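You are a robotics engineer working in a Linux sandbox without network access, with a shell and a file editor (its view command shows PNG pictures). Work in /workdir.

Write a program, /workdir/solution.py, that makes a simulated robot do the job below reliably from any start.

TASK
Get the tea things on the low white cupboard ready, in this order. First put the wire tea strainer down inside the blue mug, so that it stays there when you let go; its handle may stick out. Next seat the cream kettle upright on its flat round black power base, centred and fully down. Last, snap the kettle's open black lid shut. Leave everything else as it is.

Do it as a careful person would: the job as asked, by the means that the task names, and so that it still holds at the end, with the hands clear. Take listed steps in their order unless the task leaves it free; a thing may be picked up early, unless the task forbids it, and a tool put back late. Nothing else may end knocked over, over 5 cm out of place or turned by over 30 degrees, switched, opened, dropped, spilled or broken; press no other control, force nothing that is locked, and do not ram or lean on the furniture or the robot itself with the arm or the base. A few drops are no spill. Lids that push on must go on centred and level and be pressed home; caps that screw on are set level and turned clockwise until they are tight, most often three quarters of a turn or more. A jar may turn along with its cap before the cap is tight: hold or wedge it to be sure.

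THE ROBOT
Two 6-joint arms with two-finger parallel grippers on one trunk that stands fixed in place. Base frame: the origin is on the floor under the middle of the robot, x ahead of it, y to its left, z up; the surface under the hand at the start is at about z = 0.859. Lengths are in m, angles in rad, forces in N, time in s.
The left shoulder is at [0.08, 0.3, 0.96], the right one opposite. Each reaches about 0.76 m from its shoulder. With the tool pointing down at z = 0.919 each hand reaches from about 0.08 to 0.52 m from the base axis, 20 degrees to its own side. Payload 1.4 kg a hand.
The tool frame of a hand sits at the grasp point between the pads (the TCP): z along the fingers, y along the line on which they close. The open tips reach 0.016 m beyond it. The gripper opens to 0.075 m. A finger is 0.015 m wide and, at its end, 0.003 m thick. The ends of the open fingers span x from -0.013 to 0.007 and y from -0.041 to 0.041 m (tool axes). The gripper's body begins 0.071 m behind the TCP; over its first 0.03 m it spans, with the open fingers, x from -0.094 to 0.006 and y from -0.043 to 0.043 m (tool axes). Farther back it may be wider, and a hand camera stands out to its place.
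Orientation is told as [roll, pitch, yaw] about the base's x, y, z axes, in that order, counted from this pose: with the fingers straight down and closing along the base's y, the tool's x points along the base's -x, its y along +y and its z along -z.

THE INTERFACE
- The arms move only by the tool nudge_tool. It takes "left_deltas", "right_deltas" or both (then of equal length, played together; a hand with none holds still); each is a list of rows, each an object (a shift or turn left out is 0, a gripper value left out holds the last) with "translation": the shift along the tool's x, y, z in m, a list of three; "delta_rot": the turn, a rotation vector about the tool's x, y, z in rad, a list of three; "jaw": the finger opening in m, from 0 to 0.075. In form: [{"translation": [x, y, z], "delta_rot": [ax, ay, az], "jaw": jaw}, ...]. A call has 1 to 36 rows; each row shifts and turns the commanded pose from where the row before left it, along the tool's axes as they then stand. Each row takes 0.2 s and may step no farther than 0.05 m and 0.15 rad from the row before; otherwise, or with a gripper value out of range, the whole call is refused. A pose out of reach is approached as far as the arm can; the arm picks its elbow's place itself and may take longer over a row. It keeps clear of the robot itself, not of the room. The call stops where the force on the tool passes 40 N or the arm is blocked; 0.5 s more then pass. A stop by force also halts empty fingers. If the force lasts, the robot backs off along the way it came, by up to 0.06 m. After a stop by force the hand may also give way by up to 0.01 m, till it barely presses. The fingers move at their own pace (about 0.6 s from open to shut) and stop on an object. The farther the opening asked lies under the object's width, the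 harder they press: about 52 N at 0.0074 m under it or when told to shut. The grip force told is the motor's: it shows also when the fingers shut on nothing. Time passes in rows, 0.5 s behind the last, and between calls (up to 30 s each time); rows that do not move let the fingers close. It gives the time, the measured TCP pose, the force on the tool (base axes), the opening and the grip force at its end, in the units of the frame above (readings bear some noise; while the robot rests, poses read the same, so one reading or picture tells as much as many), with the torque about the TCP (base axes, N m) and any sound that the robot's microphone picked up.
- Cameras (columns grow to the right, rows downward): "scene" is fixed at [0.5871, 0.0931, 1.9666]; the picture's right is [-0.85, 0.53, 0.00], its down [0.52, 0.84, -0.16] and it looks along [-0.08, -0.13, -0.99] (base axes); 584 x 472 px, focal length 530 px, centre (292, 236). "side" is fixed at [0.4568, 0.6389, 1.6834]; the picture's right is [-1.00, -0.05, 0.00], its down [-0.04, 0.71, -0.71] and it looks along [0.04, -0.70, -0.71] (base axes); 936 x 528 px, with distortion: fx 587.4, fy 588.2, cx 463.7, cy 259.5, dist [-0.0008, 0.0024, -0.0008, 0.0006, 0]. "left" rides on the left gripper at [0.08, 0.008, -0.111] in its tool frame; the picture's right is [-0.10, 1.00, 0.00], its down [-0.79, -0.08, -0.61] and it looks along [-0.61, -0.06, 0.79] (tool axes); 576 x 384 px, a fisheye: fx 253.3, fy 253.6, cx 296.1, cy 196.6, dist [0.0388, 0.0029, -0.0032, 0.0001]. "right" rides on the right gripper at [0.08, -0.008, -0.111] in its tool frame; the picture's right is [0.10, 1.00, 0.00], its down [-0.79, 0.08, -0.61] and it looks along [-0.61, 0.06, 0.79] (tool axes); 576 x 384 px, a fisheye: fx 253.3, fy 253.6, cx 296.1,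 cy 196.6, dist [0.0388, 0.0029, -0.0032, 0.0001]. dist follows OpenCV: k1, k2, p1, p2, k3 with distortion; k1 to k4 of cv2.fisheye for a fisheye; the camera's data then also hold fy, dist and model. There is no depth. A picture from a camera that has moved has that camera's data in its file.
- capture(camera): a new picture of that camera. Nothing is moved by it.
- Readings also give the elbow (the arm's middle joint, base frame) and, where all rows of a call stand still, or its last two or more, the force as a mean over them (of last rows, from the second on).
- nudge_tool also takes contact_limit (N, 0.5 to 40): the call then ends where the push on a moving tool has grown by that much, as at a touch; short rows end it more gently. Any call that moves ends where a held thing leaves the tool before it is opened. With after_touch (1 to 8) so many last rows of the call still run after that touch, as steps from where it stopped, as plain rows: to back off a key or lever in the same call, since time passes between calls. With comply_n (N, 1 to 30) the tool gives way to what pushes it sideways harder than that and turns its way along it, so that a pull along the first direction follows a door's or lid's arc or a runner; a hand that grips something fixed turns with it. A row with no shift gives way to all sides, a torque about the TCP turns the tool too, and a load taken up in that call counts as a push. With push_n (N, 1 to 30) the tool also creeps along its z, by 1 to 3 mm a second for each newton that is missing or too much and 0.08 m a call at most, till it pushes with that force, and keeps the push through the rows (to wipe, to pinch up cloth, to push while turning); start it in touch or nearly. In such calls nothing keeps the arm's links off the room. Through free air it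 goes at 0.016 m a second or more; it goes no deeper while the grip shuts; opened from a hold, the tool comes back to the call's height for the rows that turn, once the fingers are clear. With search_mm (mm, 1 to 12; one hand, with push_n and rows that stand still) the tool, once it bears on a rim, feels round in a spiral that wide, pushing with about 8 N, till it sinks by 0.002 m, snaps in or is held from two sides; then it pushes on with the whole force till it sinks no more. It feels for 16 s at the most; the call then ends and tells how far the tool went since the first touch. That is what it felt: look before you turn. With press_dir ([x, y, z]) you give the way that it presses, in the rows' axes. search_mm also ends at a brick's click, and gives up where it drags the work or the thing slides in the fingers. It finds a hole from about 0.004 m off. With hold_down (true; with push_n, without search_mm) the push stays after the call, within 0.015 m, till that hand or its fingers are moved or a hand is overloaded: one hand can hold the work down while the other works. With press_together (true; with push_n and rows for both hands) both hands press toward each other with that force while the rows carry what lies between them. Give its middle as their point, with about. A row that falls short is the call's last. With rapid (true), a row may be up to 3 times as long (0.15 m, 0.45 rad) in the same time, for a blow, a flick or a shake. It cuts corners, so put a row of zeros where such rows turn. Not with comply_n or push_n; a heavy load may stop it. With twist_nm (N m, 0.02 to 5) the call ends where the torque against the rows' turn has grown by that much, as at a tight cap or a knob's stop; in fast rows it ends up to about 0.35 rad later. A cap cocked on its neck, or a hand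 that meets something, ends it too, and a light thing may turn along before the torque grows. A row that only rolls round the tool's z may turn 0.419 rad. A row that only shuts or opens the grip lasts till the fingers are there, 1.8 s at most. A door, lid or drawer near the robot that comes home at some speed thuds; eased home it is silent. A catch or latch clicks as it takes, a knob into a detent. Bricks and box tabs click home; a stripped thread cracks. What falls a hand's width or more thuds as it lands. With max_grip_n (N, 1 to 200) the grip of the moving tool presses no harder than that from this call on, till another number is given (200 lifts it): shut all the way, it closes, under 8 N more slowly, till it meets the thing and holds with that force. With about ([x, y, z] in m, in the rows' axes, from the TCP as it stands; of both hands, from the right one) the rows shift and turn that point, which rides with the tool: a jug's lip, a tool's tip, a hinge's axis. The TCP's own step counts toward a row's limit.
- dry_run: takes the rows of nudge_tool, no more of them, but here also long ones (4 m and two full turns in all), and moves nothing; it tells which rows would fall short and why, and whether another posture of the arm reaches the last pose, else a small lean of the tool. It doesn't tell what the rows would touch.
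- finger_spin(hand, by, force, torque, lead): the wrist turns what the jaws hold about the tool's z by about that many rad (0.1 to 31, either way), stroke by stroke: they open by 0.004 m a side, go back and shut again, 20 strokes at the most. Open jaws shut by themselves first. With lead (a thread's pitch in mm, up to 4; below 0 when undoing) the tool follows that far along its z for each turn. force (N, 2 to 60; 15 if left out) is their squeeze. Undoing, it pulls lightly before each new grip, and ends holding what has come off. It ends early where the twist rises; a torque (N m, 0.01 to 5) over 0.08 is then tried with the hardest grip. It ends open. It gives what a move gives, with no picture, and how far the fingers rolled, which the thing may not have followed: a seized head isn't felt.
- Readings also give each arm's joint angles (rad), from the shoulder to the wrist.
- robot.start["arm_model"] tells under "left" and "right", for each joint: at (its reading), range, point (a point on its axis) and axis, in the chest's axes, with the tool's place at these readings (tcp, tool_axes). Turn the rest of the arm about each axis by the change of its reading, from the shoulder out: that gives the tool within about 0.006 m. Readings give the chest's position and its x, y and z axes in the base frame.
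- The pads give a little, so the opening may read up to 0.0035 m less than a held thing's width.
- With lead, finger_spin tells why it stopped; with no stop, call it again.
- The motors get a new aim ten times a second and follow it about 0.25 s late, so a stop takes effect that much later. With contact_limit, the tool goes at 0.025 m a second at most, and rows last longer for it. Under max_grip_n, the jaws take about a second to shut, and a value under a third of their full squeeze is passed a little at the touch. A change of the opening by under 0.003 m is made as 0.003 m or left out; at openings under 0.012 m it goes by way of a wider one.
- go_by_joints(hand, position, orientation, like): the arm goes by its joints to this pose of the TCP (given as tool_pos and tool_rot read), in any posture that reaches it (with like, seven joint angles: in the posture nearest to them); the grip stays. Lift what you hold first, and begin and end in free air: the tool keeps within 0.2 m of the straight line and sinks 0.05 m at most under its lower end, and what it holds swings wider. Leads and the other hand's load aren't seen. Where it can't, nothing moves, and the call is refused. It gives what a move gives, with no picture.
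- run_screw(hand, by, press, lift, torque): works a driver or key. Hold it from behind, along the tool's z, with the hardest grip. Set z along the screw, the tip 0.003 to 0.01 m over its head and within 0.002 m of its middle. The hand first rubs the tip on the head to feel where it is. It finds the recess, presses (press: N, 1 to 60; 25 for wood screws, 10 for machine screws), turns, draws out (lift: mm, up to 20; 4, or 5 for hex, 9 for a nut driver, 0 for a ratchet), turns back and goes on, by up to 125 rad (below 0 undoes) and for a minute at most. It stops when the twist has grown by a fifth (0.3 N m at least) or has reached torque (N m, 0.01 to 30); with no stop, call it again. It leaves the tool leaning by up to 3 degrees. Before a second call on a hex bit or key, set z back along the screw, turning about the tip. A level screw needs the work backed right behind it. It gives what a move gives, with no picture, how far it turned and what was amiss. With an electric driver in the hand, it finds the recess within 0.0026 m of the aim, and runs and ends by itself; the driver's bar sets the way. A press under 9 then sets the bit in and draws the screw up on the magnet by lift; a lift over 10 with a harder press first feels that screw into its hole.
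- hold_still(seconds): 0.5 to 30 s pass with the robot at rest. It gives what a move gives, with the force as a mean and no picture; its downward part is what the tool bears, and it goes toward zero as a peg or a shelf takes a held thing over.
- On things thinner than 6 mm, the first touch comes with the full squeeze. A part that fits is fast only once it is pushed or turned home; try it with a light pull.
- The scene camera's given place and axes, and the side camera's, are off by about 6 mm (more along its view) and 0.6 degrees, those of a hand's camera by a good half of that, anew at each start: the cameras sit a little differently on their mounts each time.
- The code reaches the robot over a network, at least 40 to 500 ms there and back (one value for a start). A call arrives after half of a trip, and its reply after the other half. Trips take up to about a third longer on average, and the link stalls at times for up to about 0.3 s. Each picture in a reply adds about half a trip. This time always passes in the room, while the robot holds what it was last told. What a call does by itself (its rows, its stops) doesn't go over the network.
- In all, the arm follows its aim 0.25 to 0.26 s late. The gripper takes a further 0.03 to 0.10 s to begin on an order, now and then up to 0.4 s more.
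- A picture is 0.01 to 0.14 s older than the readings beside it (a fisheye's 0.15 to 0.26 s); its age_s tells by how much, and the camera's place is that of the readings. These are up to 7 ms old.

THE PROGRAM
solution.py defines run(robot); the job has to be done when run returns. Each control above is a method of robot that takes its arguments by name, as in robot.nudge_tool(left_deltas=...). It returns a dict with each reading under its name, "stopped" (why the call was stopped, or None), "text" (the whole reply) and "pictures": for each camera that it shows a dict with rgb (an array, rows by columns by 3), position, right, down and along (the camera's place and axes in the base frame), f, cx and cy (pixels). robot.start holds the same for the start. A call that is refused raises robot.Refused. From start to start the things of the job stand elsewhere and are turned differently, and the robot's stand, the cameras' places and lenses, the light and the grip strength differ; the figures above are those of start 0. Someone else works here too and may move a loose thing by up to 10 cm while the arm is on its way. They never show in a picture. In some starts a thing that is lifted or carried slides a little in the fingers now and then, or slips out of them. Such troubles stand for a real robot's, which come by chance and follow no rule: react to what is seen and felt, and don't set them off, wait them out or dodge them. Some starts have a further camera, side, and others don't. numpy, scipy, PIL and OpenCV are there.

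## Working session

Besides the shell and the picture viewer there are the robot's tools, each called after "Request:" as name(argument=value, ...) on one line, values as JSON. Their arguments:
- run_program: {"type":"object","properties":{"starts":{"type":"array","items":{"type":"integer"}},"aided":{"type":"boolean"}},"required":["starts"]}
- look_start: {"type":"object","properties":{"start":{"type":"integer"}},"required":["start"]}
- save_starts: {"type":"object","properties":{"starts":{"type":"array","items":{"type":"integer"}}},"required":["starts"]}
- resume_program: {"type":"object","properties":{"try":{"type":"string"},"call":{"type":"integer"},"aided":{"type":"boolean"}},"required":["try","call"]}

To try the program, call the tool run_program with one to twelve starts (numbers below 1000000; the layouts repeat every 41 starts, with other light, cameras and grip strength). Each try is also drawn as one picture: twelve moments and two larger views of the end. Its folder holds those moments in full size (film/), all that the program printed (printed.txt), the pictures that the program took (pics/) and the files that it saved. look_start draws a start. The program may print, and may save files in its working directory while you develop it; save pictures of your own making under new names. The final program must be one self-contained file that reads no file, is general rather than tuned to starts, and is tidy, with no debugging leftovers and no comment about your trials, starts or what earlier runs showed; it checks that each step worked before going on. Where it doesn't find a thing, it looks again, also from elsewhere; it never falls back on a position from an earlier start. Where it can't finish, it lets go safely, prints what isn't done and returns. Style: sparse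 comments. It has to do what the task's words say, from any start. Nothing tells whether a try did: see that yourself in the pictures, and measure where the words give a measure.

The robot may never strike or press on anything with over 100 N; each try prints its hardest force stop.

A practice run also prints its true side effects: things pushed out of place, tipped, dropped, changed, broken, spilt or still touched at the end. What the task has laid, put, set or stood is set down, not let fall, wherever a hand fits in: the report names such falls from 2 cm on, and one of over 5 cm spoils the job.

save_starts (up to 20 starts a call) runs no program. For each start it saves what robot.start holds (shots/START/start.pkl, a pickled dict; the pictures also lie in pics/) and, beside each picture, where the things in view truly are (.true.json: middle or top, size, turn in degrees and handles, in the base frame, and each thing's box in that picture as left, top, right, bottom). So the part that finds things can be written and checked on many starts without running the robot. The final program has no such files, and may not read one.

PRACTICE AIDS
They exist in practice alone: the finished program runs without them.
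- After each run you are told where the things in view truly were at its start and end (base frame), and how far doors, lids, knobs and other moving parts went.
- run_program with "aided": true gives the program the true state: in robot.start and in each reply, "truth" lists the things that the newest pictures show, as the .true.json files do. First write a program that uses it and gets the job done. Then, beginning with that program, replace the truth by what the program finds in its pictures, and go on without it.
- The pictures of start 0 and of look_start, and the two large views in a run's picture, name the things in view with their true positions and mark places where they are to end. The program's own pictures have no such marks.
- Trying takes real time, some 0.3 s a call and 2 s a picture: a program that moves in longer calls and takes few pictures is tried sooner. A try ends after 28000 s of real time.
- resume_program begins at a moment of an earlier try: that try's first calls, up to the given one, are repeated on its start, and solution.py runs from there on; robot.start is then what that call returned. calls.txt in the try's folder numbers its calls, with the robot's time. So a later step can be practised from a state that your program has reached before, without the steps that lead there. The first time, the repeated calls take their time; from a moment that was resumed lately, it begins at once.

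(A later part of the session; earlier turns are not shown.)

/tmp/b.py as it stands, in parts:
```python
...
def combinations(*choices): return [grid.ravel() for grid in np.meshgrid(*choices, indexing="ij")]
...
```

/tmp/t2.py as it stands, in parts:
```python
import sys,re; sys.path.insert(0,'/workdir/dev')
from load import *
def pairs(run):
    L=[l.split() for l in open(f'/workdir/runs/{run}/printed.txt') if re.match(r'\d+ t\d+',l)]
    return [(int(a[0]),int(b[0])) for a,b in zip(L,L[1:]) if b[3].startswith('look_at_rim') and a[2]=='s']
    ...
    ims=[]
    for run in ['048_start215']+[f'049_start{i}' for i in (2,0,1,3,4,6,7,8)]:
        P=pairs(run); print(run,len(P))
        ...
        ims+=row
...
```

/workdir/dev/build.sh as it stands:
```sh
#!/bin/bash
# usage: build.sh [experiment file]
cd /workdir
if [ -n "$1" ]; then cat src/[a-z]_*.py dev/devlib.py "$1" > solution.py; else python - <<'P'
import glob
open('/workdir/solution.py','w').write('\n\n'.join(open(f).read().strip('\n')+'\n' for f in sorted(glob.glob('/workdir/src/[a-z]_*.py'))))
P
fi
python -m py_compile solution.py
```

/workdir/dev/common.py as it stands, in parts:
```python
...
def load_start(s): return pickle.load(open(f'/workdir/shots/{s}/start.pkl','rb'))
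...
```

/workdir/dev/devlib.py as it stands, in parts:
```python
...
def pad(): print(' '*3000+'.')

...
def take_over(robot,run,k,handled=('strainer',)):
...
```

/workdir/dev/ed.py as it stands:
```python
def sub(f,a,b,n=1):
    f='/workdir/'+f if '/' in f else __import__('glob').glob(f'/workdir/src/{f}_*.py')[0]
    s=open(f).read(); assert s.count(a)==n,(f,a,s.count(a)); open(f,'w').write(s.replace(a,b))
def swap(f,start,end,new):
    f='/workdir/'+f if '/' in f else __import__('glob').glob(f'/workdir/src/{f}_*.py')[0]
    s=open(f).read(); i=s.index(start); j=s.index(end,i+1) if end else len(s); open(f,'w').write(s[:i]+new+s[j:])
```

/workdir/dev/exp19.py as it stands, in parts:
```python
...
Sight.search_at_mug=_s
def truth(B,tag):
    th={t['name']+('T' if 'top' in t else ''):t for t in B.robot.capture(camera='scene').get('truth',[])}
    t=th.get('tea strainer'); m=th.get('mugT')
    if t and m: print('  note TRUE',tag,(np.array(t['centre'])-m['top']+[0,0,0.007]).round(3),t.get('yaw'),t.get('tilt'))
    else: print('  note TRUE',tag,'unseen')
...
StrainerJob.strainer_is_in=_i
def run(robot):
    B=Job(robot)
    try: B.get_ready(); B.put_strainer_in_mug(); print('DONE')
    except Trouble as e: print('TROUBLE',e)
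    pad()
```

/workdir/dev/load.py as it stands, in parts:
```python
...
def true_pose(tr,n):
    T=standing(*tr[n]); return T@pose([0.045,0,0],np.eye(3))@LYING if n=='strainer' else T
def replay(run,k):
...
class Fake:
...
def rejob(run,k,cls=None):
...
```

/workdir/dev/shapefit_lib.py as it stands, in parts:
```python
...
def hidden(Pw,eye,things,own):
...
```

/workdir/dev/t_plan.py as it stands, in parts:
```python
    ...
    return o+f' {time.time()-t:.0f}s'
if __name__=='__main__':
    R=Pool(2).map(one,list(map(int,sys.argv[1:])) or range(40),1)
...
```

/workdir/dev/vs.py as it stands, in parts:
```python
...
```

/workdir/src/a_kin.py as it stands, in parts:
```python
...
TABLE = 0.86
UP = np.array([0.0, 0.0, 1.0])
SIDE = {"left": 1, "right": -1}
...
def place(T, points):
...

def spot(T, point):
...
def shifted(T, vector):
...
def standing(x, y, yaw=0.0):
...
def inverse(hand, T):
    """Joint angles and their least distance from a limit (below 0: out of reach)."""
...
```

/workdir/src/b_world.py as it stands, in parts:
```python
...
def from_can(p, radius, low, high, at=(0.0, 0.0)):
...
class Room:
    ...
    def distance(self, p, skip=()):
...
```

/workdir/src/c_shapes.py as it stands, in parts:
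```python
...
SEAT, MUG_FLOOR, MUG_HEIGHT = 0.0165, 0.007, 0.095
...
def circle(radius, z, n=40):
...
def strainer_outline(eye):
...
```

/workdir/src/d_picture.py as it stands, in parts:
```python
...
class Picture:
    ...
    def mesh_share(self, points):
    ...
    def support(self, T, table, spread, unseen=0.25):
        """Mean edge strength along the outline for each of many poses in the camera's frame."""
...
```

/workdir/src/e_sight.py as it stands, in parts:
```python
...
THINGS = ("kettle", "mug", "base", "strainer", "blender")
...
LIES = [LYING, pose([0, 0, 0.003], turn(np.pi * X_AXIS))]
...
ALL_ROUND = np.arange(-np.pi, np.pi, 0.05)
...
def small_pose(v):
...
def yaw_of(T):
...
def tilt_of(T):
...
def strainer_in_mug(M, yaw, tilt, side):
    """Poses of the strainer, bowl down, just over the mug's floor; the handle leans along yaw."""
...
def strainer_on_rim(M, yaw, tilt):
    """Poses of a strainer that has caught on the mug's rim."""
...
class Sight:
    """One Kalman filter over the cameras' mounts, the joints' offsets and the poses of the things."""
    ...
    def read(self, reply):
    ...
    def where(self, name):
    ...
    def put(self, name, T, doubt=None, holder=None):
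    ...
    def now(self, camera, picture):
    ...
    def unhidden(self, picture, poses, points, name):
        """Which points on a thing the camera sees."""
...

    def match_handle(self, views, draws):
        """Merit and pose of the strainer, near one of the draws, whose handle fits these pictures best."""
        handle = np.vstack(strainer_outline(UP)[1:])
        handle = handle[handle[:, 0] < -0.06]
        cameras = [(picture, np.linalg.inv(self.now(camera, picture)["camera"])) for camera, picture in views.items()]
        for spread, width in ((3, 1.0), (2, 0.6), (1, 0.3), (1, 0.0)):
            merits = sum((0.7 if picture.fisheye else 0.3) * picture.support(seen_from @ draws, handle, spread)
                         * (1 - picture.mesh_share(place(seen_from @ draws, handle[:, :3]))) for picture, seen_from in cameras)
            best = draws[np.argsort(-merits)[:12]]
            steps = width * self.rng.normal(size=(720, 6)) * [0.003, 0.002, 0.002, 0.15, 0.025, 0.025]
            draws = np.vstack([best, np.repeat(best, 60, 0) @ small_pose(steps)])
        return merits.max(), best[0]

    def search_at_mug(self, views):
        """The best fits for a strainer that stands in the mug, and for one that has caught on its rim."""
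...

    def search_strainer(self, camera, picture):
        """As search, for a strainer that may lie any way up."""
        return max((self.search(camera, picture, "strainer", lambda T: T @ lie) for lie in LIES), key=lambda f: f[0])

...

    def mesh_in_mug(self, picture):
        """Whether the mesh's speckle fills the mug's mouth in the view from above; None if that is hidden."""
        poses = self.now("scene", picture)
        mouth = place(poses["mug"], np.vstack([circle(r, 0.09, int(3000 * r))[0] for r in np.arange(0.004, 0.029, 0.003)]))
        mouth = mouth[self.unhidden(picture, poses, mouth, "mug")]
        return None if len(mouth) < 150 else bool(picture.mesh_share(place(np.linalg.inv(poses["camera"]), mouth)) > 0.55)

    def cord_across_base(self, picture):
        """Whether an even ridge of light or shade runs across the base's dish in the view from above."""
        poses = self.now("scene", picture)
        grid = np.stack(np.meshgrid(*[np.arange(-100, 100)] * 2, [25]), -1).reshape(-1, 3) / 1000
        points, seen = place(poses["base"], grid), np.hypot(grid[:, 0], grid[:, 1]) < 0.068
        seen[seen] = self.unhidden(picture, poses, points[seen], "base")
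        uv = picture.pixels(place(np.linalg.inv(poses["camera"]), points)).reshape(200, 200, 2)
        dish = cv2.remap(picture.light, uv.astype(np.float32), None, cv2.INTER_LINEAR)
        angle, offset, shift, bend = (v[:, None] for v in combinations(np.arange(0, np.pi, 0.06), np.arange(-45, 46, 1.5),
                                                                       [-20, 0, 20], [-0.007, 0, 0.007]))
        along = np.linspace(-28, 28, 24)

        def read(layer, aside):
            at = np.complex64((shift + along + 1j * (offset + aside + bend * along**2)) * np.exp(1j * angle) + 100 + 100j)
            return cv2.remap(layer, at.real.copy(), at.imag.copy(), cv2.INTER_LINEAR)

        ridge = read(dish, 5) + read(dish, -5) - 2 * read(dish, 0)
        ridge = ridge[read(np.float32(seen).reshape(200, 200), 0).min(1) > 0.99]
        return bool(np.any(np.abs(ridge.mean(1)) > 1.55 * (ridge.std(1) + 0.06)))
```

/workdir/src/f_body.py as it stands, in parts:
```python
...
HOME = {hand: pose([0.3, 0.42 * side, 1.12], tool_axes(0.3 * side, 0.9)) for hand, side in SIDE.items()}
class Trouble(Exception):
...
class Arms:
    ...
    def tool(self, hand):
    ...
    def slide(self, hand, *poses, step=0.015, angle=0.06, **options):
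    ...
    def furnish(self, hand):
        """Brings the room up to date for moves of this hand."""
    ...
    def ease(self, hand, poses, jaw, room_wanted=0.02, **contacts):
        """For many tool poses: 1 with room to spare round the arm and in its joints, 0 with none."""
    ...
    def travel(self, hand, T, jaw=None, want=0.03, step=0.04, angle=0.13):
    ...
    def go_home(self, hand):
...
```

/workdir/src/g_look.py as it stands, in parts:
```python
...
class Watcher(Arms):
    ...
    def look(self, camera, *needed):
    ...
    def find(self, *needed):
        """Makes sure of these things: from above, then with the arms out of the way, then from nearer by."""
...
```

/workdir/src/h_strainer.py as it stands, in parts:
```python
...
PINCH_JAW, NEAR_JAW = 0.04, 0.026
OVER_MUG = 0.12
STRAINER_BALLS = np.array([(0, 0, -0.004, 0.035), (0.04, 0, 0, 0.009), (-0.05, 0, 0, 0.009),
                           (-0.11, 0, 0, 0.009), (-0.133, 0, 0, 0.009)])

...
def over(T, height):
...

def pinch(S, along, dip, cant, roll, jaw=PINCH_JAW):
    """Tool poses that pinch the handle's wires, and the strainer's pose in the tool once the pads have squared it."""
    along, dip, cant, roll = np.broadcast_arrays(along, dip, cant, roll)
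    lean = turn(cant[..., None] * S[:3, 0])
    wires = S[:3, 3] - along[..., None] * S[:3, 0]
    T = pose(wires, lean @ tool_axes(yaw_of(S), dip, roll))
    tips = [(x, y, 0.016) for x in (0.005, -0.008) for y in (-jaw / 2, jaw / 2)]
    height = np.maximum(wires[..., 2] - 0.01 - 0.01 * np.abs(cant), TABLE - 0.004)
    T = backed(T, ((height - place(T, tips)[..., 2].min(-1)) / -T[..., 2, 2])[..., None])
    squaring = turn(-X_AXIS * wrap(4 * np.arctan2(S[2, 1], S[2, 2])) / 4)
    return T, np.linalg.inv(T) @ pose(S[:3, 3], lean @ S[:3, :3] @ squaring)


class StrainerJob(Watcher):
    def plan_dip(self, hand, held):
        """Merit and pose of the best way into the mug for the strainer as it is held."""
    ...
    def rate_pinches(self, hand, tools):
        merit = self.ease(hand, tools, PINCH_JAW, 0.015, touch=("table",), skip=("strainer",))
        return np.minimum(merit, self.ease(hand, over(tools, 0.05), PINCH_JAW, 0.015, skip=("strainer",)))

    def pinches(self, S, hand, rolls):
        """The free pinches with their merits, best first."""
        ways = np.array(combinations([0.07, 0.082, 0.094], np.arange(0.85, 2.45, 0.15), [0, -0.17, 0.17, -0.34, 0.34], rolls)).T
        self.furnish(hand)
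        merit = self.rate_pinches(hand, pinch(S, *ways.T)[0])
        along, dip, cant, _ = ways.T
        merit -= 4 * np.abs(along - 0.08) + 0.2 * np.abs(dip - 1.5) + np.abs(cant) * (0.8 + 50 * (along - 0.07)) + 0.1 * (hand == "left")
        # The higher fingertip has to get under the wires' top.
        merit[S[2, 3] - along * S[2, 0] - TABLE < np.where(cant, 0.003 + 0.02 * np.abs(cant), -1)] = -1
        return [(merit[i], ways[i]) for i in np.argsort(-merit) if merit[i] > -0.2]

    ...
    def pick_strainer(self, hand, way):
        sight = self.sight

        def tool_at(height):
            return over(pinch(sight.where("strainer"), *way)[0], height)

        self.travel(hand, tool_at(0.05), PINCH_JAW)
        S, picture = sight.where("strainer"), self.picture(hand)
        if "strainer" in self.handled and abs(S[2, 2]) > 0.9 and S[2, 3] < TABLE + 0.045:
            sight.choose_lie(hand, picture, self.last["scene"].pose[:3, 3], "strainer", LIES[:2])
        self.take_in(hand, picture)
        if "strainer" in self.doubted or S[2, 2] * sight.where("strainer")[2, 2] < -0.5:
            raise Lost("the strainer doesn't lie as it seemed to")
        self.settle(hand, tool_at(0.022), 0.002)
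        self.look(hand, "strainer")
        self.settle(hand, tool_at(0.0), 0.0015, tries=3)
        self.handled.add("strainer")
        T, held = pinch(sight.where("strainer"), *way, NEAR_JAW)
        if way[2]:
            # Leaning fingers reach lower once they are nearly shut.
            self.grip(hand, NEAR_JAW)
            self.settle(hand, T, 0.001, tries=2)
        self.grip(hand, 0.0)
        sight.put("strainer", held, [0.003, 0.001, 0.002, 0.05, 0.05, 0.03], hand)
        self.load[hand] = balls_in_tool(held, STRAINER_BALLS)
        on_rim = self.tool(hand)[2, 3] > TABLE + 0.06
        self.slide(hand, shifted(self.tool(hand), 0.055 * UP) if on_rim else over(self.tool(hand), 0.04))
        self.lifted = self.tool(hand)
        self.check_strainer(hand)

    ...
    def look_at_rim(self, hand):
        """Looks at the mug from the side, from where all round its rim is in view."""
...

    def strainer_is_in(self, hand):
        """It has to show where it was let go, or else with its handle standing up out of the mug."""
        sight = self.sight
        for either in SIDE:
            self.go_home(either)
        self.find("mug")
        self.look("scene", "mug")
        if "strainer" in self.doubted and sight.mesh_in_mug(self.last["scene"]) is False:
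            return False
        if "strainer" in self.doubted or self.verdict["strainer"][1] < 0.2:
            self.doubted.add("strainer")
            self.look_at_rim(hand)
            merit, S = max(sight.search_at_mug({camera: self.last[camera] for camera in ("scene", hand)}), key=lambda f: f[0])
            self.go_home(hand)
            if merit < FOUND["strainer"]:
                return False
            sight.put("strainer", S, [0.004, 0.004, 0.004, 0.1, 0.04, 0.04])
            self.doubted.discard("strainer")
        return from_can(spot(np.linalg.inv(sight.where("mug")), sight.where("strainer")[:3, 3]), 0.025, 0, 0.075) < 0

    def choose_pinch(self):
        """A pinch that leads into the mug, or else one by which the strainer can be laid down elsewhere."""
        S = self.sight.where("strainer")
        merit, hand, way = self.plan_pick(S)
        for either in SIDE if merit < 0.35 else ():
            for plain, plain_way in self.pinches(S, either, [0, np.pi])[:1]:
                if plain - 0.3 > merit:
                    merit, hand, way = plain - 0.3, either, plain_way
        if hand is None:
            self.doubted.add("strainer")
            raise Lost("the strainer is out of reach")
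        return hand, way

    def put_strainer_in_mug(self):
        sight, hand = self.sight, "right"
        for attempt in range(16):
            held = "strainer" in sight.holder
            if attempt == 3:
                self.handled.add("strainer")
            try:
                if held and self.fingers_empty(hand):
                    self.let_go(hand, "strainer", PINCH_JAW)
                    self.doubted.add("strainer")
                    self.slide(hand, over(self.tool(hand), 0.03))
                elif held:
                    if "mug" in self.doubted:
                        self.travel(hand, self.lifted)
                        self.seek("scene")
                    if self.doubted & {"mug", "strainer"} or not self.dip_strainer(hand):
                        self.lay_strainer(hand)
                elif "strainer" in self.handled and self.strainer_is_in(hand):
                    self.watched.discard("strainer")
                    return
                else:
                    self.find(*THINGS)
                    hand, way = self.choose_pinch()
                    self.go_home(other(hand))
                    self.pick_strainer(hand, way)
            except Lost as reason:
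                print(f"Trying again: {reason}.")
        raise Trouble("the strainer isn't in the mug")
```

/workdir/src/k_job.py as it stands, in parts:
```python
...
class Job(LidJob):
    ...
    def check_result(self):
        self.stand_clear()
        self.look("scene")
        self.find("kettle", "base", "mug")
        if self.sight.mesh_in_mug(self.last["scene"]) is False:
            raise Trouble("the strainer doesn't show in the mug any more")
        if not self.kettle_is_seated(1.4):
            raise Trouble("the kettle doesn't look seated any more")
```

```bash
cd /workdir; export OMP_NUM_THREADS=1; python - <<'P'
import sys; sys.path.insert(0,'dev')
from ed import *
swap('e','    def match_handle(self','    def search_strainer(','''    def match_handle(self, views, draws):
        """Merit and pose of the strainer, near one of the draws, whose two wires show best in all these pictures."""
        handle = np.vstack(strainer_outline(UP)[1:])
        cameras = [(picture, np.linalg.inv(self.now(camera, picture)["camera"])) for camera, picture in views.items()]
        for spread, width in ((3, 1.0), (2, 0.6), (1, 0.3), (1, 0.0)):
            merits = np.array([picture.support(seen_from @ draws, handle[(handle[:, 0] < -0.05) & (side * handle[:, 1] > 0)], spread)
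                               for picture, seen_from in cameras for side in (1, -1)])
            merits = np.exp(np.log(merits + 0.02).mean(0))
            best = draws[np.argsort(-merits)[:12]]
            steps = width * self.rng.normal(size=(720, 6)) * [0.003, 0.002, 0.002, 0.15, 0.025, 0.025]
            draws = np.vstack([best, np.repeat(best, 60, 0) @ small_pose(steps)])
        return merits.max(), best[0]

''')
swap('e','    def mesh_in_mug(self','    def cord_across_base(','''    def mesh_in_mouth(self, camera, picture):
        """The share of the mug's mouth that shows the mesh's speckle; nan if the mouth is hidden."""
        poses = self.now(camera, picture)
        mouth = place(poses["mug"], np.vstack([circle(r, 0.09, int(3000 * r))[0] for r in np.arange(0.004, 0.029, 0.003)]))
        mouth = mouth[self.unhidden(picture, poses, mouth, "mug")]
        return picture.mesh_share(place(np.linalg.inv(poses["camera"]), mouth)) if len(mouth) >= 150 else np.nan

''')
sub('k','self.sight.mesh_in_mug(self.last["scene"]) is False','self.sight.mesh_in_mouth("scene", self.last["scene"]) < MESH_SHOWS')
sub('h','OVER_MUG = 0.12\n','OVER_MUG = 0.12\nMESH_SHOWS = 0.55\n')
swap('h','    def strainer_is_in(self','    def choose_pinch(','''    def seek_at_mug(self, hand):
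        """From above, the mesh shows in the mouth both if it is in the mug and if it has caught on the rim."""
        sight = self.sight
        from_above = sight.mesh_in_mouth("scene", self.last["scene"])
        if from_above < MESH_SHOWS:
            return
        self.look_at_rim(hand)
        M, views = sight.where("mug"), {camera: self.last[camera] for camera in ("scene", hand)}
        merit, S = sight.match_handle(views, strainer_on_rim(M, *combinations(ALL_ROUND, np.arange(1.2, 1.7, 0.06))))
        found = merit + np.nan_to_num(sight.mesh_in_mouth(hand, views[hand]), nan=0.5) > 1.2
        if not found:
            merit, S = sight.match_handle(views, strainer_in_mug(M, *combinations(ALL_ROUND, np.arange(0.3, 0.63, 0.04), [1, -1])))
            found = merit > 0.45 or from_above > MESH_SHOWS
        self.go_home(hand)
        if found:
            sight.put("strainer", S, [0.004, 0.004, 0.004, 0.1, 0.04, 0.04])
            self.doubted.discard("strainer")

    def strainer_is_in(self, hand):
        sight = self.sight
        for either in SIDE:
            self.go_home(either)
        self.find("mug")
        self.look("scene", "mug")
        if "strainer" in self.doubted or self.verdict["strainer"][1] < 0.2:
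            self.doubted.add("strainer")
            self.seek_at_mug(hand)
        bowl = spot(np.linalg.inv(sight.where("mug")), sight.where("strainer")[:3, 3])
        return "strainer" not in self.doubted and from_can(bowl, 0.025, 0, 0.075) < 0

''')
P
grep -n "mesh_in_mug\|search_at_mug" src/*.py
cat > /tmp/t4.py <<'P'
import sys,re; sys.path[:0]=['/workdir/dev','/tmp']
from load import *
from t2 import pairs
for run,j in (('048_start215',0),('049_start2',0),('049_start2',3)):
    a,b=pairs(run)[j]; B=rejob(run,b); S=B.sight; c='right'; p=B.last[c]; _,c2,p2=replay(run,a); M=S.value['mug']
    m,T=S.match_handle({c:p,c2:p2},strainer_on_rim(M,*combinations(ALL_ROUND,np.arange(1.2,1.7,0.06)))); S.put('strainer',T)
    print(run,round(m,2),T[:3,3].round(3),round(yaw_of(T)*57.3),'tilt',round(tilt_of(T)*57.3),'mug',M[:3,3].round(3),round(yaw_of(M)*57.3))
    for hand in SIDE:
        B.furnish(hand)
        ways=np.array(combinations([0.058,0.07,0.082,0.094,0.11],np.arange(0.85,2.65,0.15),[0,-0.17,0.17,-0.34,0.34,-0.6,0.6,-0.9,0.9,-1.2,1.2,-1.57,1.57],[0,np.pi])).T
        mer=B.rate_pinches(hand,pinch(T,*ways.T)[0])
        for cant in np.unique(np.abs(ways[:,2])):
            k=np.where(np.abs(ways[:,2])==cant)[0]; i=k[mer[k].argmax()]
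            if mer[i]>0: print('  ',hand,round(mer[i],2),ways[i].round(2),'dip',round(B.plan_dip(hand,pinch(T,*ways[i])[1])[0],2))
P
python /tmp/t4.py
```

```text
048_start215 0.56 [ 0.601 -0.19   0.957] 151 tilt 10 mug [ 0.607 -0.192  0.861] -1
   right 0.25 [0.06 2.5  0.   3.14] dip -0.76
   right 0.31 [0.06 2.5  0.17 3.14] dip -0.81
049_start2 0.87 [ 0.619 -0.148  0.957] -144 tilt 7 mug [ 0.62  -0.147  0.861] 3
   left 1.0 [ 0.06  2.05 -1.57  0.  ] dip -0.24
   right 0.95 [0.07 2.5  0.   3.14] dip -0.3
   right 1.0 [0.07 2.5  0.17 3.14] dip -0.35
   right 1.0 [0.08 2.5  0.34 3.14] dip -0.17
   right 0.47 [0.09 2.35 0.6  3.14] dip -0.13
049_start2 0.72 [ 0.619 -0.146  0.958] -161 tilt 8 mug [ 0.622 -0.147  0.86 ] 4
   left 1.0 [ 0.06  1.75 -1.57  0.  ] dip -0.11
   right 0.77 [0.07 2.5  0.   3.14] dip -0.37
   right 1.0 [0.07 2.5  0.17 3.14] dip -0.43
   right 1.0 [0.08 2.5  0.34 3.14] dip -0.24
   right 0.79 [0.08 2.5  0.6  3.14] dip -0.29
```

```bash
cd /workdir; export OMP_NUM_THREADS=1; python - <<'P'
import sys; sys.path.insert(0,'dev')
from ed import *
sub('h','''def pinch(S, along''','''def is_raised(T):
    return T[..., 2, 3] > TABLE + 0.06


def lifted(T):
    """Where the tool goes with the strainer just pinched: straight up if that lies on the mug's rim."""
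    return np.where(is_raised(T)[..., None, None], shifted(T, 0.05 * UP), over(T, 0.04))


def pinch(S, along''')
sub('h','''        return np.minimum(merit, self.ease(hand, over(tools, 0.05), PINCH_JAW, 0.015, skip=("strainer",)))
''','''        for T in (over(tools, 0.05), lifted(tools)):
            merit[merit > 0] = np.minimum(merit[merit > 0], self.ease(hand, T[merit > 0], PINCH_JAW, 0.015, skip=("strainer",)))
        return merit
''')
sub('h','''        ways = np.array(combinations([0.07, 0.082, 0.094], np.arange(0.85, 2.45, 0.15), [0, -0.17, 0.17, -0.34, 0.34], rolls)).T
''','''        spots = [0.06, 0.07, 0.082] if is_raised(S) else [0.07, 0.082, 0.094]
        ways = np.array(combinations(spots, np.arange(0.85, 2.7, 0.15), [0, -0.17, 0.17, -0.34, 0.34], rolls)).T
''')
sub('h','''        on_rim = self.tool(hand)[2, 3] > TABLE + 0.06
        self.slide(hand, shifted(self.tool(hand), 0.055 * UP) if on_rim else over(self.tool(hand), 0.04))
        self.lifted = self.tool(hand)
''','''        self.slide(hand, lifted(self.tool(hand)))
        self.picked_at = self.tool(hand)
''')
sub('h','self.travel(hand, self.lifted)','self.travel(hand, self.picked_at)')
sub('h','S[2, 3] < TABLE + 0.045:','not is_raised(S):')
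sub('h','''        bowl = spot(np.linalg.inv(sight.where("mug")), sight.where("strainer")[:3, 3])
        return "strainer" not in self.doubted and from_can(bowl, 0.025, 0, 0.075) < 0
''','''        return self.bowl_under(0.075)

    def bowl_under(self, height):
        """Whether the strainer lies loose with the middle of its ring in the mug, under this height."""
        sight = self.sight
        if self.doubted & {"mug", "strainer"} or "strainer" in sight.holder:
            return False
        return from_can(spot(np.linalg.inv(sight.where("mug")), sight.where("strainer")[:3, 3]), 0.025, 0, height) < 0
''')
sub('h','''        if hand is None:
            self.doubted.add("strainer")
            raise''','''        if hand is None:
            if not is_raised(S):
                self.doubted.add("strainer")
            raise''')
sub('h','''                elif "strainer" in self.handled and self.strainer_is_in(hand):
                    self.watched.discard("strainer")
                    return
''','''                elif "strainer" in self.handled and self.strainer_is_in(hand):
                    break
''')
sub('h','''        raise Trouble("the strainer isn't in the mug")
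''','''        if not self.bowl_under(MUG_HEIGHT + 0.01):
            raise Trouble("the strainer isn't in the mug")
        if not self.bowl_under(0.075):
            print("The strainer's bowl hangs in the mug, but its handle and hook rest on the rim.")
        self.watched.discard("strainer")
''')
sub('h','''    def strainer_is_in(self, hand):
        sight = self.sight
''','''    def strainer_is_in(self, hand):
''')
P
grep -n "lifted" src/*.py; sed -n '/def ease/,/return result/p' src/f_body.py | head -3; grep -n "def clearance" -A22 src/b_world.py
python - <<'P'
s=open('/workdir/dev/exp19.py').read()
s=s[s.index('def truth'):]
s='''_mh=Sight.match_handle
def _m(self,views,draws):
    m,T=_mh(self,views,draws); print('  note match',round(m,2),'yaw',round(yaw_of(T)*57.3),'tilt',round(tilt_of(T)*57.3),[round(float(self.mesh_in_mouth(c,p)),2) for c,p in views.items()]); return m,T
Sight.match_handle=_m
'''+s
open('/workdir/dev/exp19.py','w').write(s)
open('/workdir/dev/exp20.py','w').write(s[:s.index('_low=')]+s[s.index('_in=Str'):s.index('def run')]+'''def run(robot):
    B=take_over(robot,*RUN)
    try: B.put_strainer_in_mug(); print('DONE')
    except Trouble as e: print('TROUBLE',e)
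    pad()
RUN=('047_start215',9)
''')
P
dev/build.sh dev/exp20.py; grep -n "strainer_is_in" runs/049_start2/printed.txt | head -2; grep -n capture runs/049_start2/calls.txt | sed -n 9,16p
```

```text
src/h_strainer.py:22:def lifted(T):
src/h_strainer.py:55:        for T in (over(tools, 0.05), lifted(tools)):
src/h_strainer.py:121:        self.slide(hand, lifted(self.tool(hand)))
    def ease(self, hand, poses, jaw, room_wanted=0.02, **contacts):
        """For many tool poses: 1 with room to spare round the arm and in its joints, 0 with none."""
        q, margin = inverse(hand, poses)
91:    def clearance(self, hand, q, jaw, load=None, touch=(), skip=()):
92-        """Least gap round the arm; fingers and load may meet the parts in touch, everything those in skip."""
93-        centres, radii = robot_balls(hand, q, jaw, load)
94-        n = FIRST_FINGER_BALL
95-        arm = self.distance(centres[..., :n, :], skip) - radii[:n]
96-        tips = self.distance(centres[..., n:, :], (*skip, *touch)) - radii[n:]
97-        gap = np.minimum(arm.min(-1), tips.min(-1))
98-        # A load is kept over the cupboard.
99-        return gap if load is None else np.minimum(gap, centres[..., -len(load), 0] - self.front)
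100-
101-
102-def joint_line(a, b, step=0.04):
103-    n = max(1, int(np.ceil(np.abs(b - a).max() / step)))
104-    return a + (b - a) * np.arange(1, n + 1)[:, None] / n
105-
106-
107-def find_way(gap, start, goal, rng, want=0.03):
108-    """Joint path with the best blend of shortness and room; gap(q) tells the room at each posture."""
109-    ends = gap(np.stack([start, goal]))
110-
111-    def rate(stops):
112-        path = np.vstack([joint_line(a, b) for a, b in zip([start, *stops], [*stops, goal])])
113-        away = np.stack([np.abs(path - start).max(1), np.abs(path - goal).max(1)], 1)
15:15 t86 s strainer_is_in  DOUBT strainer
30:27 t166 s strainer_is_in  DOUBT strainer
26:26 62.4 s capture
29:29 69.8 s capture
37:37 86.4 s capture
40:40 91.5 s capture
42:42 95.4 s capture
43:43 95.6 s capture
44:44 109.8 s capture
47:47 127.1 s capture
```

Request:
resume_program(try="047_start215", call=30, aided=true)

```text
start 215: the program ran to its end; ended at 338 s after 106 calls; force stops 0; side effects: none; picture: runs/050_start215/film.png
truly, at the start (base frame, m): tea strainer middle [0.48, -0.277, 0.884], turned 95.0 degrees; mug top [0.602, -0.197, 0.867], turned -3.0 degrees; kettle middle [0.565, 0.018, 0.958], turned -179.0 degrees; kettle base top [0.745, 0.144, 0.877], turned 152.0 degrees; kettle lid middle [0.543, 0.017, 1.116], turned to 82.0 degrees (shut 0.0, open 82.0); kettle switch middle [0.54, 0.114, 0.882], turned to 0.0 degrees (shut 0.0, open 14.0); left cupboard door middle [0.417, 0.154, 0.67], turned to 0.0 degrees (shut 0.0, open 108.0); blender speed dial middle [0.527, -0.34, 0.945], turned to 0.0 degrees (shut 0.0, open 120.0); right cupboard door middle [0.417, -0.294, 0.67], turned to 0.0 degrees (shut 0.0,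 open 108.0); blender middle [0.62, -0.34, 0.935], turned -90.0 degrees; blender drive middle [0.62, -0.34, 1.006], turned to 0.0 degrees (shut 0.0, open 180.0); kettle base middle [0.745, 0.144, 0.872], turned 152.0 degrees; blender jug middle [0.62, -0.365, 1.113], turned -90.0 degrees; mug middle [0.62, -0.198, 0.907], turned -3.0 degrees
truly, at the end (base frame, m): tea strainer middle [0.55, -0.084, 0.884], turned -167.0 degrees; mug top [0.602, -0.197, 0.867], turned -3.0 degrees; kettle middle [0.565, 0.018, 0.958], turned -179.0 degrees; kettle base top [0.745, 0.144, 0.877], turned 152.0 degrees; kettle lid middle [0.543, 0.017, 1.116], turned to 82.0 degrees (shut 0.0, open 82.0); blender speed dial middle [0.527, -0.34, 0.945], turned to 0.0 degrees (shut 0.0, open 120.0); blender jug middle [0.62, -0.365, 1.113], turned -90.0 degrees; blender lid middle [0.62, -0.34, 1.222], turned -90.0 degrees; blender middle [0.62, -0.34, 0.935], turned -90.0 degrees; mug middle [0.62, -0.198, 0.907], turned -3.0 degrees
truly, parts that move: kettle lid turns from 0 (shut) to 82 (open) degrees: 82 at the start, 82 to 82 on the way, 82 at the end; kettle switch turns from 0 (shut) to 14 (open) degrees: 0 at the start, 0 to 0 on the way, 0 at the end; left cupboard door turns from 0 (shut) to 108 (open) degrees: 0 at the start, 0 to 0 on the way, 0 at the end; blender speed dial turns from 0 (shut) to 120 (open) degrees: 0 at the start, 0 to 0 on the way, 0 at the end; right cupboard door turns from 0 (shut) to 108 (open) degrees: 0 at the start, 0 to 0 on the way, 0 at the end; blender drive turns from 0 (shut) to 180 (open) degrees: 0 at the start, 0 to 0 on the way, 0 at the end
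                                                                                                                                                                                                                                                                                                                                                                                                                                                                                                                                                                                                                                                                                                                                                                                                                                                                                                                                                                                                                                                                                                                                                                                                                                                                                                                                                                                                                                                                                                                                                                                                                                                                                                                                                                                                                                                                                                                                                                                                                                                                                                                                                                                                                                                                                                                                                                                                                                                                                                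                                                                                                  .
```

```bash
cd /workdir; grep -v '^ *\.$' runs/050_start215/printed.txt | cut -c1-150 | head -48; python dev/vs.py 050_start215 3 4 5 6 7 8
```

```text
1 t67 s strainer_is_in  DOUBT strainer
2 t74 r look_at_rim  DOUBT strainer
  note match 0.5 yaw 152 tilt 5 [0.97, 0.93]
  note TRUE judged False [ 0.041 -0.023  0.096] 151.0 14
   pinch right [0.06 2.65 0.17 3.14]
3 t83 r pick_strainer 
4 t88 r pick_strainer  DOUBT strainer
Trying again: the strainer isn't where it was.
5 t101 s strainer_is_in mu40/10 DOUBT strainer
6 t106 r look_at_rim  DOUBT strainer
  note match 0.45 yaw 151 tilt 4 [0.98, 0.96]
  note TRUE judged False [ 0.041 -0.023  0.096] 151.0 14
   pinch right [0.06 2.65 0.17 3.14]
7 t117 r pick_strainer 
8 t121 r pick_strainer 
9 t132 r pick_strainer st83/6 j16.8 in[ 12   5 -29]
10 t151 s strainer_is_in  DOUBT strainer
  note TRUE judged False [-0.123  0.034  0.024] -71.0 3
11 t151 s find  DOUBT strainer
12 t151 s find 
   pinch right [0.07 1.6  0.17 3.14]
13 t173 r pick_strainer ba98/3 DOUBT strainer
Trying again: the strainer doesn't lie as it seemed to.
14 t182 s strainer_is_in  DOUBT strainer
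  note TRUE judged False [-0.101  0.076  0.024] -70.0 3
15 t182 s find  DOUBT strainer
16 t182 s find 
   pinch right [0.07 1.75 0.34 3.14]
17 t201 r pick_strainer ba100/4
18 t207 r pick_strainer ba100/3
19 t216 r pick_strainer ba100/3 st66/6 j16.2 in[ 61   0 -15]
Trying again: the strainer isn't in the fingers.
20 t229 s strainer_is_in  DOUBT strainer
  note TRUE judged False [-0.052  0.113  0.024] -167.0 3
21 t229 s find  DOUBT strainer
22 t229 s find 
Trying again: the strainer is out of reach.
23 t229 s strainer_is_in  DOUBT strainer
  note TRUE judged False [-0.052  0.113  0.024] -167.0 3
24 t229 s find  DOUBT strainer
25 t229 s find 
Trying again: the strainer is out of reach.
26 t229 s strainer_is_in  DOUBT strainer
  note TRUE judged False [-0.052  0.113  0.024] -167.0 3
27 t229 s find  DOUBT strainer
28 t229 s find 
Trying again: the strainer is out of reach.
29 t229 s strainer_is_in  DOUBT strainer
```

View /tmp/m1.png

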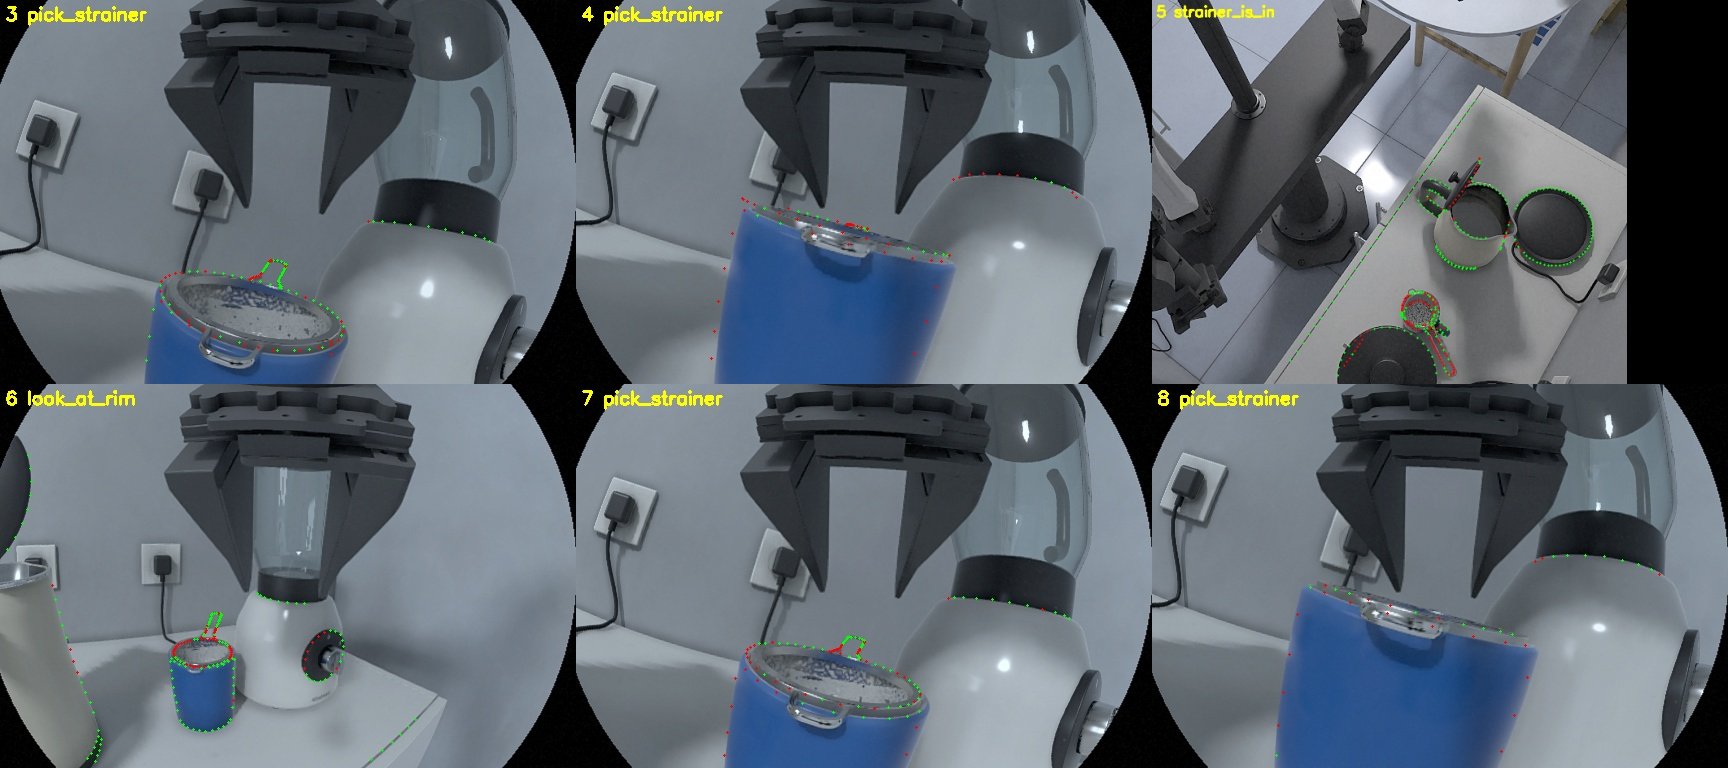

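```bash
cd /workdir; for r in 030 031 032 033 034 035 036 037 038 039 040 041 042 043 044 045 046 047; do for d in runs/${r}_*/; do [ -f $d/printed.txt ] || continue; a=$(grep -c "isn't in the fingers\|left the tool; the commanded pose is now the measured one\.$" $d/printed.txt); b=$(grep -c "doesn't lie\|strainer isn't where" $d/printed.txt); c=$(grep -c "strainer is out of reach" $d/printed.txt); e=$(grep -c "looking round" $d/printed.txt); echo -n "$(basename $d | sed 's/_start/:/')[$a$b$c] "; done; echo; done; cat src/b_world.py | sed -n 1,100p
```

```text
030:3[000] 030:7[000] 
031:10[000] 031:11[010] 031:13[000] 031:14[000] 031:16[100] 031:17[101] 031:19[000] 031:2[000] 031:20[000] 031:8[000] 
032:17[000] 
033:32[208] 
034:15[000] 034:18[000] 
035:21[000] 035:22[000] 035:25[000] 035:26[000] 035:27[000] 035:28[000] 035:29[000] 035:31[000] 
036:38[000] 
037:23[000] 037:24[000] 037:30[000] 037:32[000] 037:38[000] 037:5[000] 
038:24[000] 038:30[000] 

040:23[000] 040:24[000] 040:30[000] 040:32[100] 040:38[000] 040:5[100] 
041:24[000] 041:30[000] 
042:65[000] 042:71[000] 
043:15[000] 043:17[010] 043:18[010] 043:33[020] 043:34[010] 043:35[000] 043:36[010] 043:37[000] 043:39[100] 
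044:36[000] 
045:36[000] 
046:117[000] 046:118[010] 046:18[010] 046:35[300] 046:36[000] 046:59[000] 046:76[000] 046:77[000] 
047:205[000] 047:206[000] 047:207[020] 047:208[000] 047:209[000] 047:211[010] 047:212[010] 047:213[000] 047:214[000] 047:215[100] 
# ---------------------------------------------------------------- keeping clear


def _hand_balls():
    balls = [(0.0, 0.0, -0.12, 0.010), (0.03, 0.0, -0.12, 0.010), (0.055, 0.0, -0.12, 0.010), (0.087, 0.0, -0.12, 0.022)]
    balls += [(x, y, -0.086, 0.019) for x in (-0.078, -0.044, -0.01) for y in (-0.028, 0.0, 0.028)]
    balls += [(-0.044, 0.0, z, 0.033) for z in (-0.115, -0.14, -0.166)]
    return np.array(balls)


HAND_BALLS = _hand_balls()
FINGER_BALLS = np.array([(-0.002, 0.002, 0.011, 0.005), (-0.004, 0.003, -0.002, 0.008), (-0.008, 0.006, -0.018, 0.011),
                         (-0.005, 0.009, -0.036, 0.012), (-0.022, 0.006, -0.036, 0.011), (-0.008, 0.012, -0.056, 0.015),
                         (-0.036, 0.01, -0.056, 0.013), (-0.06, 0.006, -0.061, 0.010), (-0.083, 0.006, -0.064, 0.010)])


def robot_balls(hand, q, jaw, load=None):
    """Centres and radii of balls round the arm, then the fingers, then what is carried."""
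    T, (shoulder, elbow, knuckle, wrist, motor) = forward(hand, q)
    arm = [(shoulder + (elbow - shoulder) * k, 0.04) for k in (0.5, 0.75, 1)]
    arm += [(elbow + (knuckle - elbow) * k, 0.045) for k in (0.17, 0.34, 0.5, 0.67, 0.84, 1)]
    arm += [((knuckle + wrist) / 2, 0.038), (wrist + 0.04 * motor, 0.037), (wrist + 0.07 * motor, 0.038)]
    finger = FINGER_BALLS + [0, jaw / 2, 0, 0]
    tool = np.vstack([HAND_BALLS, finger, finger * [1, -1, 1, 1]] + ([] if load is None else [load]))
    centres = np.concatenate([np.stack([c for c, _ in arm], -2), place(T, tool[:, :3])], -2)
    return centres, np.r_[[r for _, r in arm], tool[:, 3]]


FIRST_FINGER_BALL = 12 + len(HAND_BALLS)


def from_can(p, radius, low, high, at=(0.0, 0.0)):
    side = np.hypot(p[..., 0] - at[0], p[..., 1] - at[1]) - radius
    over = np.maximum(p[..., 2] - high, low - p[..., 2])
    return np.hypot(np.maximum(side, 0), np.maximum(over, 0)) + np.minimum(np.maximum(side, over), 0)


def from_bar(p, a, b, radius):
    a, d = np.asarray(a, float), np.subtract(b, a)
    k = np.clip((p - a) @ d / (d @ d), 0, 1)
    return np.linalg.norm(p - a - k[..., None] * d, axis=-1) - radius


def from_part(name, p):
    """Distance of points, given in a thing's own frame, from one of its parts."""
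    if name == "kettle":
        body = from_can(p, np.interp(p[..., 2], [0.05, 0.2], [0.079, 0.064]), 0, 0.2)
        spout = from_bar(p, (-0.05, 0, 0.17), (-0.07, 0, 0.19), 0.012)
        switch = from_bar(p, (0.035, -0.06, 0.024), (0.058, -0.1, 0.024), 0.016)
        return np.min([body, spout, switch], 0)
    if name == "kettle handle":
        corners = [(0.06, 0, 0.176), (0.122, 0, 0.172), (0.126, 0, 0.05), (0.07, 0, 0.04)]
        return np.min([from_bar(p, a, b, 0.013) for a, b in zip(corners, corners[1:])], 0)
    if name == "kettle lid":
        disc = from_can(p[..., [1, 2, 0]], 0.064, 0.043, 0.07, (0.0, 0.26))
        return np.minimum(disc, from_bar(p, (0.06, 0, 0.263), (0.08, 0, 0.265), 0.013))
    if name == "mug":
        return np.minimum(from_can(p, 0.04, 0, 0.095), from_bar(p, (0.062, 0, 0.035), (0.062, 0, 0.065), 0.016))
    if name == "base":
        return from_can(p, 0.09, 0, 0.026)
    if name == "strainer":
        return np.minimum(from_can(p, 0.038, -0.033, 0.002), from_bar(p, (0.04, 0, 0), (-0.134, 0, 0), 0.008))
    if name == "blender":
        body = np.minimum(from_can(p, 0.086, 0, 0.14), from_can(p, 0.075, 0, 0.385))
        dial = from_bar(p, (-0.07, 0, 0.085), (-0.082, 0, 0.085), 0.026)
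        return np.minimum(np.minimum(body, dial), from_bar(p, (0, -0.105, 0.23), (0, -0.105, 0.33), 0.02))
    raise KeyError(name)


class Room:
    """What the arms have to keep clear of; the poses of things are in the base frame."""

    def __init__(self):
        self.things = {}
        self.front, self.wall = 0.3, 0.9
        self.lid_open = True
        self.bars = []

    def distance(self, p, skip=()):
        gaps = [self.wall - p[..., 0], from_can(p, 0.04, 0, 2.0),
                np.hypot(np.maximum(p[..., 0] - 0.17, 0), np.maximum(p[..., 2] - 0.9, 0))]
        if "table" not in skip:
            gaps.append(p[..., 2] - TABLE)
        for name in ("kettle", "kettle handle", "kettle lid", "mug", "base", "strainer", "blender"):
            T = self.things.get(name.split()[0])
            if T is not None and name not in skip and (self.lid_open or name != "kettle lid"):
                gaps.append(from_part(name, (p - T[:3, 3]) @ T[:3, :3]))
        gaps += [from_bar(p, *bar) for bar in self.bars]
        return np.min(gaps, 0)

    def clearance(self, hand, q, jaw, load=None, touch=(), skip=()):
        """Least gap round the arm; fingers and load may meet the parts in touch, everything those in skip."""
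        centres, radii = robot_balls(hand, q, jaw, load)
        n = FIRST_FINGER_BALL
        arm = self.distance(centres[..., :n, :], skip) - radii[:n]
        tips = self.distance(centres[..., n:, :], (*skip, *touch)) - radii[n:]
        gap = np.minimum(arm.min(-1), tips.min(-1))
        # A load is kept over the cupboard.
        return gap if load is None else np.minimum(gap, centres[..., -len(load), 0] - self.front)
```

```bash
cd /workdir; export OMP_NUM_THREADS=1; cat dev/common.py | head -40; cat > /tmp/t5.py <<'P'
import sys,re; sys.path[:0]=['/workdir/dev','/tmp']
from load import *
def job_for(n):
    st=load_start(n); tr=load_truth(n); B=Job(Fake(st)); B.doubted=set()
    for k in THINGS: B.sight.put(k,true_pose(tr,k))
    for h in SIDE: B.sight.joints[h]=inverse(h,HOME[h])[0]
    return B
def sample(B,rng,S0):
    room=B.furnish('right'); M=B.sight.value['mug'][:3,3]
    while True:
        k=rng.uniform(0,1.1); c=S0[:3,3]*(1-k)+M*k+rng.normal(size=3)*0.045
        S=standing(c[0],c[1],rng.uniform(-np.pi,np.pi))@LIES[rng.choice(4,p=[0.7,0.2,0.05,0.05])]
        pts=place(S,np.array([(0,0,-0.004),(0.04,0,0),(-0.05,0,0),(-0.08,0,0),(-0.11,0,0),(-0.133,0,0)]))
        if (room.distance(pts,('table','strainer'))-[0.033,0.005,0.005,0.005,0.005,0.005]).min()>0 and pts[0,0]>room.front+0.02: return S
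if __name__=='__main__':
    rng=np.random.default_rng(0); bad=[]; N=0; t=time.time()
    for n in [0,1,2,3,4,6,7,8,9,10,11,13,14,15,16,17,18,19]:
        B=job_for(n); S0=B.sight.value['strainer']
        for i in range(8):
            S=sample(B,rng,S0); B.sight.put('strainer',S); N+=1
            m=max([p[0] for h in SIDE for p in B.pinches(S,h,[0,np.pi])[:1]]+[-1])
            if m<0.1: bad.append((n,S,m))
    print(N,len(bad),sum(b[2]==-1 for b in bad),time.time()-t); pickle.dump(bad,open('/tmp/bad.pkl','wb'))
    for n,S,m in bad: print(n,S[:3,3].round(3),round(yaw_of(S)*57.3),round(S[2,2],2),round(m,2))
P
python /tmp/t5.py
```

```text
import json,glob,pickle,os
import numpy as np
np.set_printoptions(precision=4,suppress=True,linewidth=200)
def load_start(s): return pickle.load(open(f'/workdir/shots/{s}/start.pkl','rb'))
def things_to_truth(things):
    T={}
    for t in things: T.setdefault(t['name']+('_top' if 'top' in t else ''),t)
    o={}
    d=lambda a: np.array([np.cos(a),np.sin(a)])
    if 'kettle' in T:
        y=np.radians(T['kettle']['yaw']); c=np.array(T['kettle']['centre'][:2]); o['kettle']=np.r_[c-0.0315*d(y),y]
    if 'mug' in T:
        y=np.radians(T['mug']['yaw']); o['mug']=np.r_[np.array(T['mug']['centre'][:2])-0.0185*d(y),y]
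    if 'mug_top' in T: o['mug']=np.r_[T['mug_top']['top'][:2],np.radians(T['mug_top']['yaw'])]
    if 'kettle base' in T: o['base']=np.r_[T['kettle base']['centre'][:2],np.radians(T['kettle base']['yaw'])]
    if 'tea strainer' in T:
        y=np.radians(T['tea strainer']['yaw']); o['strainer']=np.r_[np.array(T['tea strainer']['centre'][:2]),y]
    if 'blender' in T: o['blender']=np.r_[T['blender']['centre'][:2],0]
    return o,T
def truth(s):
    th=[]
    for f in sorted(glob.glob(f'/workdir/shots/{s}/pics/*.true.json')): th+=json.load(open(f))['things']
    return things_to_truth(th)[0]Traceback (most recent call last):
  File "/tmp/t5.py", line 18, in <module>
    B=job_for(n); S0=B.sight.value['strainer']
  File "/tmp/t5.py", line 4, in job_for
    st=load_start(n); tr=load_truth(n); B=Job(Fake(st)); B.doubted=set()
                         ^^^^^^^^^^
NameError: name 'load_truth' is not defined
```

```bash
cd /workdir; export OMP_NUM_THREADS=1; sed -i 's/load_truth(n)/truth(n)/' /tmp/t5.py; python /tmp/t5.py
```

```text
144 23 15 3.2203428745269775
0 [ 0.666 -0.096  0.894] 113 0.26 -1
0 [ 0.705 -0.161  0.893] 114 0.97 -1
0 [ 0.717 -0.145  0.894] 109 0.26 -1
1 [ 0.47  -0.171  0.863] -130 -1.0 -1
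2 [ 0.526 -0.121  0.863] -166 -1.0 -1
2 [ 0.539 -0.146  0.893] 144 0.97 -0.19
3 [ 0.487 -0.113  0.893] 140 0.97 -0.09
4 [ 0.464 -0.179  0.893] -114 0.97 -0.06
4 [ 0.479 -0.205  0.893] -101 0.97 -0.12
6 [ 0.718 -0.271  0.893] -9 0.97 -1
6 [ 0.504 -0.276  0.863] -175 -1.0 -0.08
6 [ 0.678 -0.093  0.893] -87 0.97 -1
7 [ 0.52  -0.136  0.893] 147 0.97 -1
7 [ 0.496 -0.118  0.893] 147 0.97 -1
9 [ 0.535 -0.15   0.894] -54 0.26 0.09
9 [ 0.445 -0.166  0.893] 70 0.97 -0.11
10 [ 0.531 -0.225  0.893] -117 0.97 -1
11 [ 0.619 -0.091  0.863] -97 -1.0 -1
13 [ 0.503 -0.361  0.893] 99 0.97 -0.02
17 [ 0.487 -0.108  0.893] -156 0.97 -1
17 [ 0.529 -0.119  0.893] -150 0.97 -1
18 [ 0.478 -0.159  0.893] -163 0.97 -1
19 [ 0.391 -0.132  0.893] 154 0.97 -1
```

```bash
cd /workdir; export OMP_NUM_THREADS=1; sed -n 1,75p src/a_kin.py
```

```text
import cv2
import numpy as np
from scipy.spatial.transform import Rotation

TABLE = 0.86
UP = np.array([0.0, 0.0, 1.0])
SIDE = {"left": 1, "right": -1}

# ---------------------------------------------------------------- geometry


def unit(v):
    v = np.asarray(v, float)
    return v / np.maximum(np.linalg.norm(v, axis=-1, keepdims=True), 1e-9)


def turn(vector):
    return Rotation.from_rotvec(vector).as_matrix()


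def turn_of(matrix):
    return Rotation.from_matrix(matrix).as_rotvec()


def heading(angle):
    angle = np.asarray(angle, float)
    return np.stack([np.cos(angle), np.sin(angle), 0 * angle], -1)


def wrap(angle):
    return (angle + np.pi) % (2 * np.pi) - np.pi


def pose(position, axes):
    position, axes = np.asarray(position, float), np.asarray(axes, float)
    T = np.zeros(np.broadcast_shapes(position.shape[:-1], axes.shape[:-2]) + (4, 4))
    T[..., :3, :3], T[..., :3, 3], T[..., 3, 3] = axes, position, 1
    return T


def place(T, points):
    return np.asarray(points, float) @ np.swapaxes(T[..., :3, :3], -1, -2) + T[..., None, :3, 3]


def spot(T, point):
    return T[..., :3, :3] @ np.asarray(point, float) + T[..., :3, 3]


def shifted(T, vector):
    return pose(T[..., :3, 3] + vector, T[..., :3, :3])


def backed(T, distance):
    return shifted(T, -distance * T[..., :3, 2])


def standing(x, y, yaw=0.0):
    return pose([x, y, TABLE], turn(UP * yaw))


def combinations(*choices):
    return [grid.ravel() for grid in np.meshgrid(*choices, indexing="ij")]


def tool_axes(yaw, dip, roll=0.0):
    """Fingers point along the heading yaw, dip below level; with no roll the camera hangs below."""
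    yaw, dip, roll = np.broadcast_arrays(yaw, dip, roll)
    c, s = np.cos(dip)[..., None], np.sin(dip)[..., None]
    z = heading(yaw) * c - UP * s
    x = -heading(yaw) * s - UP * c
    x = x * np.cos(roll)[..., None] + np.cross(z, x) * np.sin(roll)[..., None]
    return np.stack([x, np.cross(z, x), z], -1)


def between(A, B, step=0.03, angle=0.1):
```

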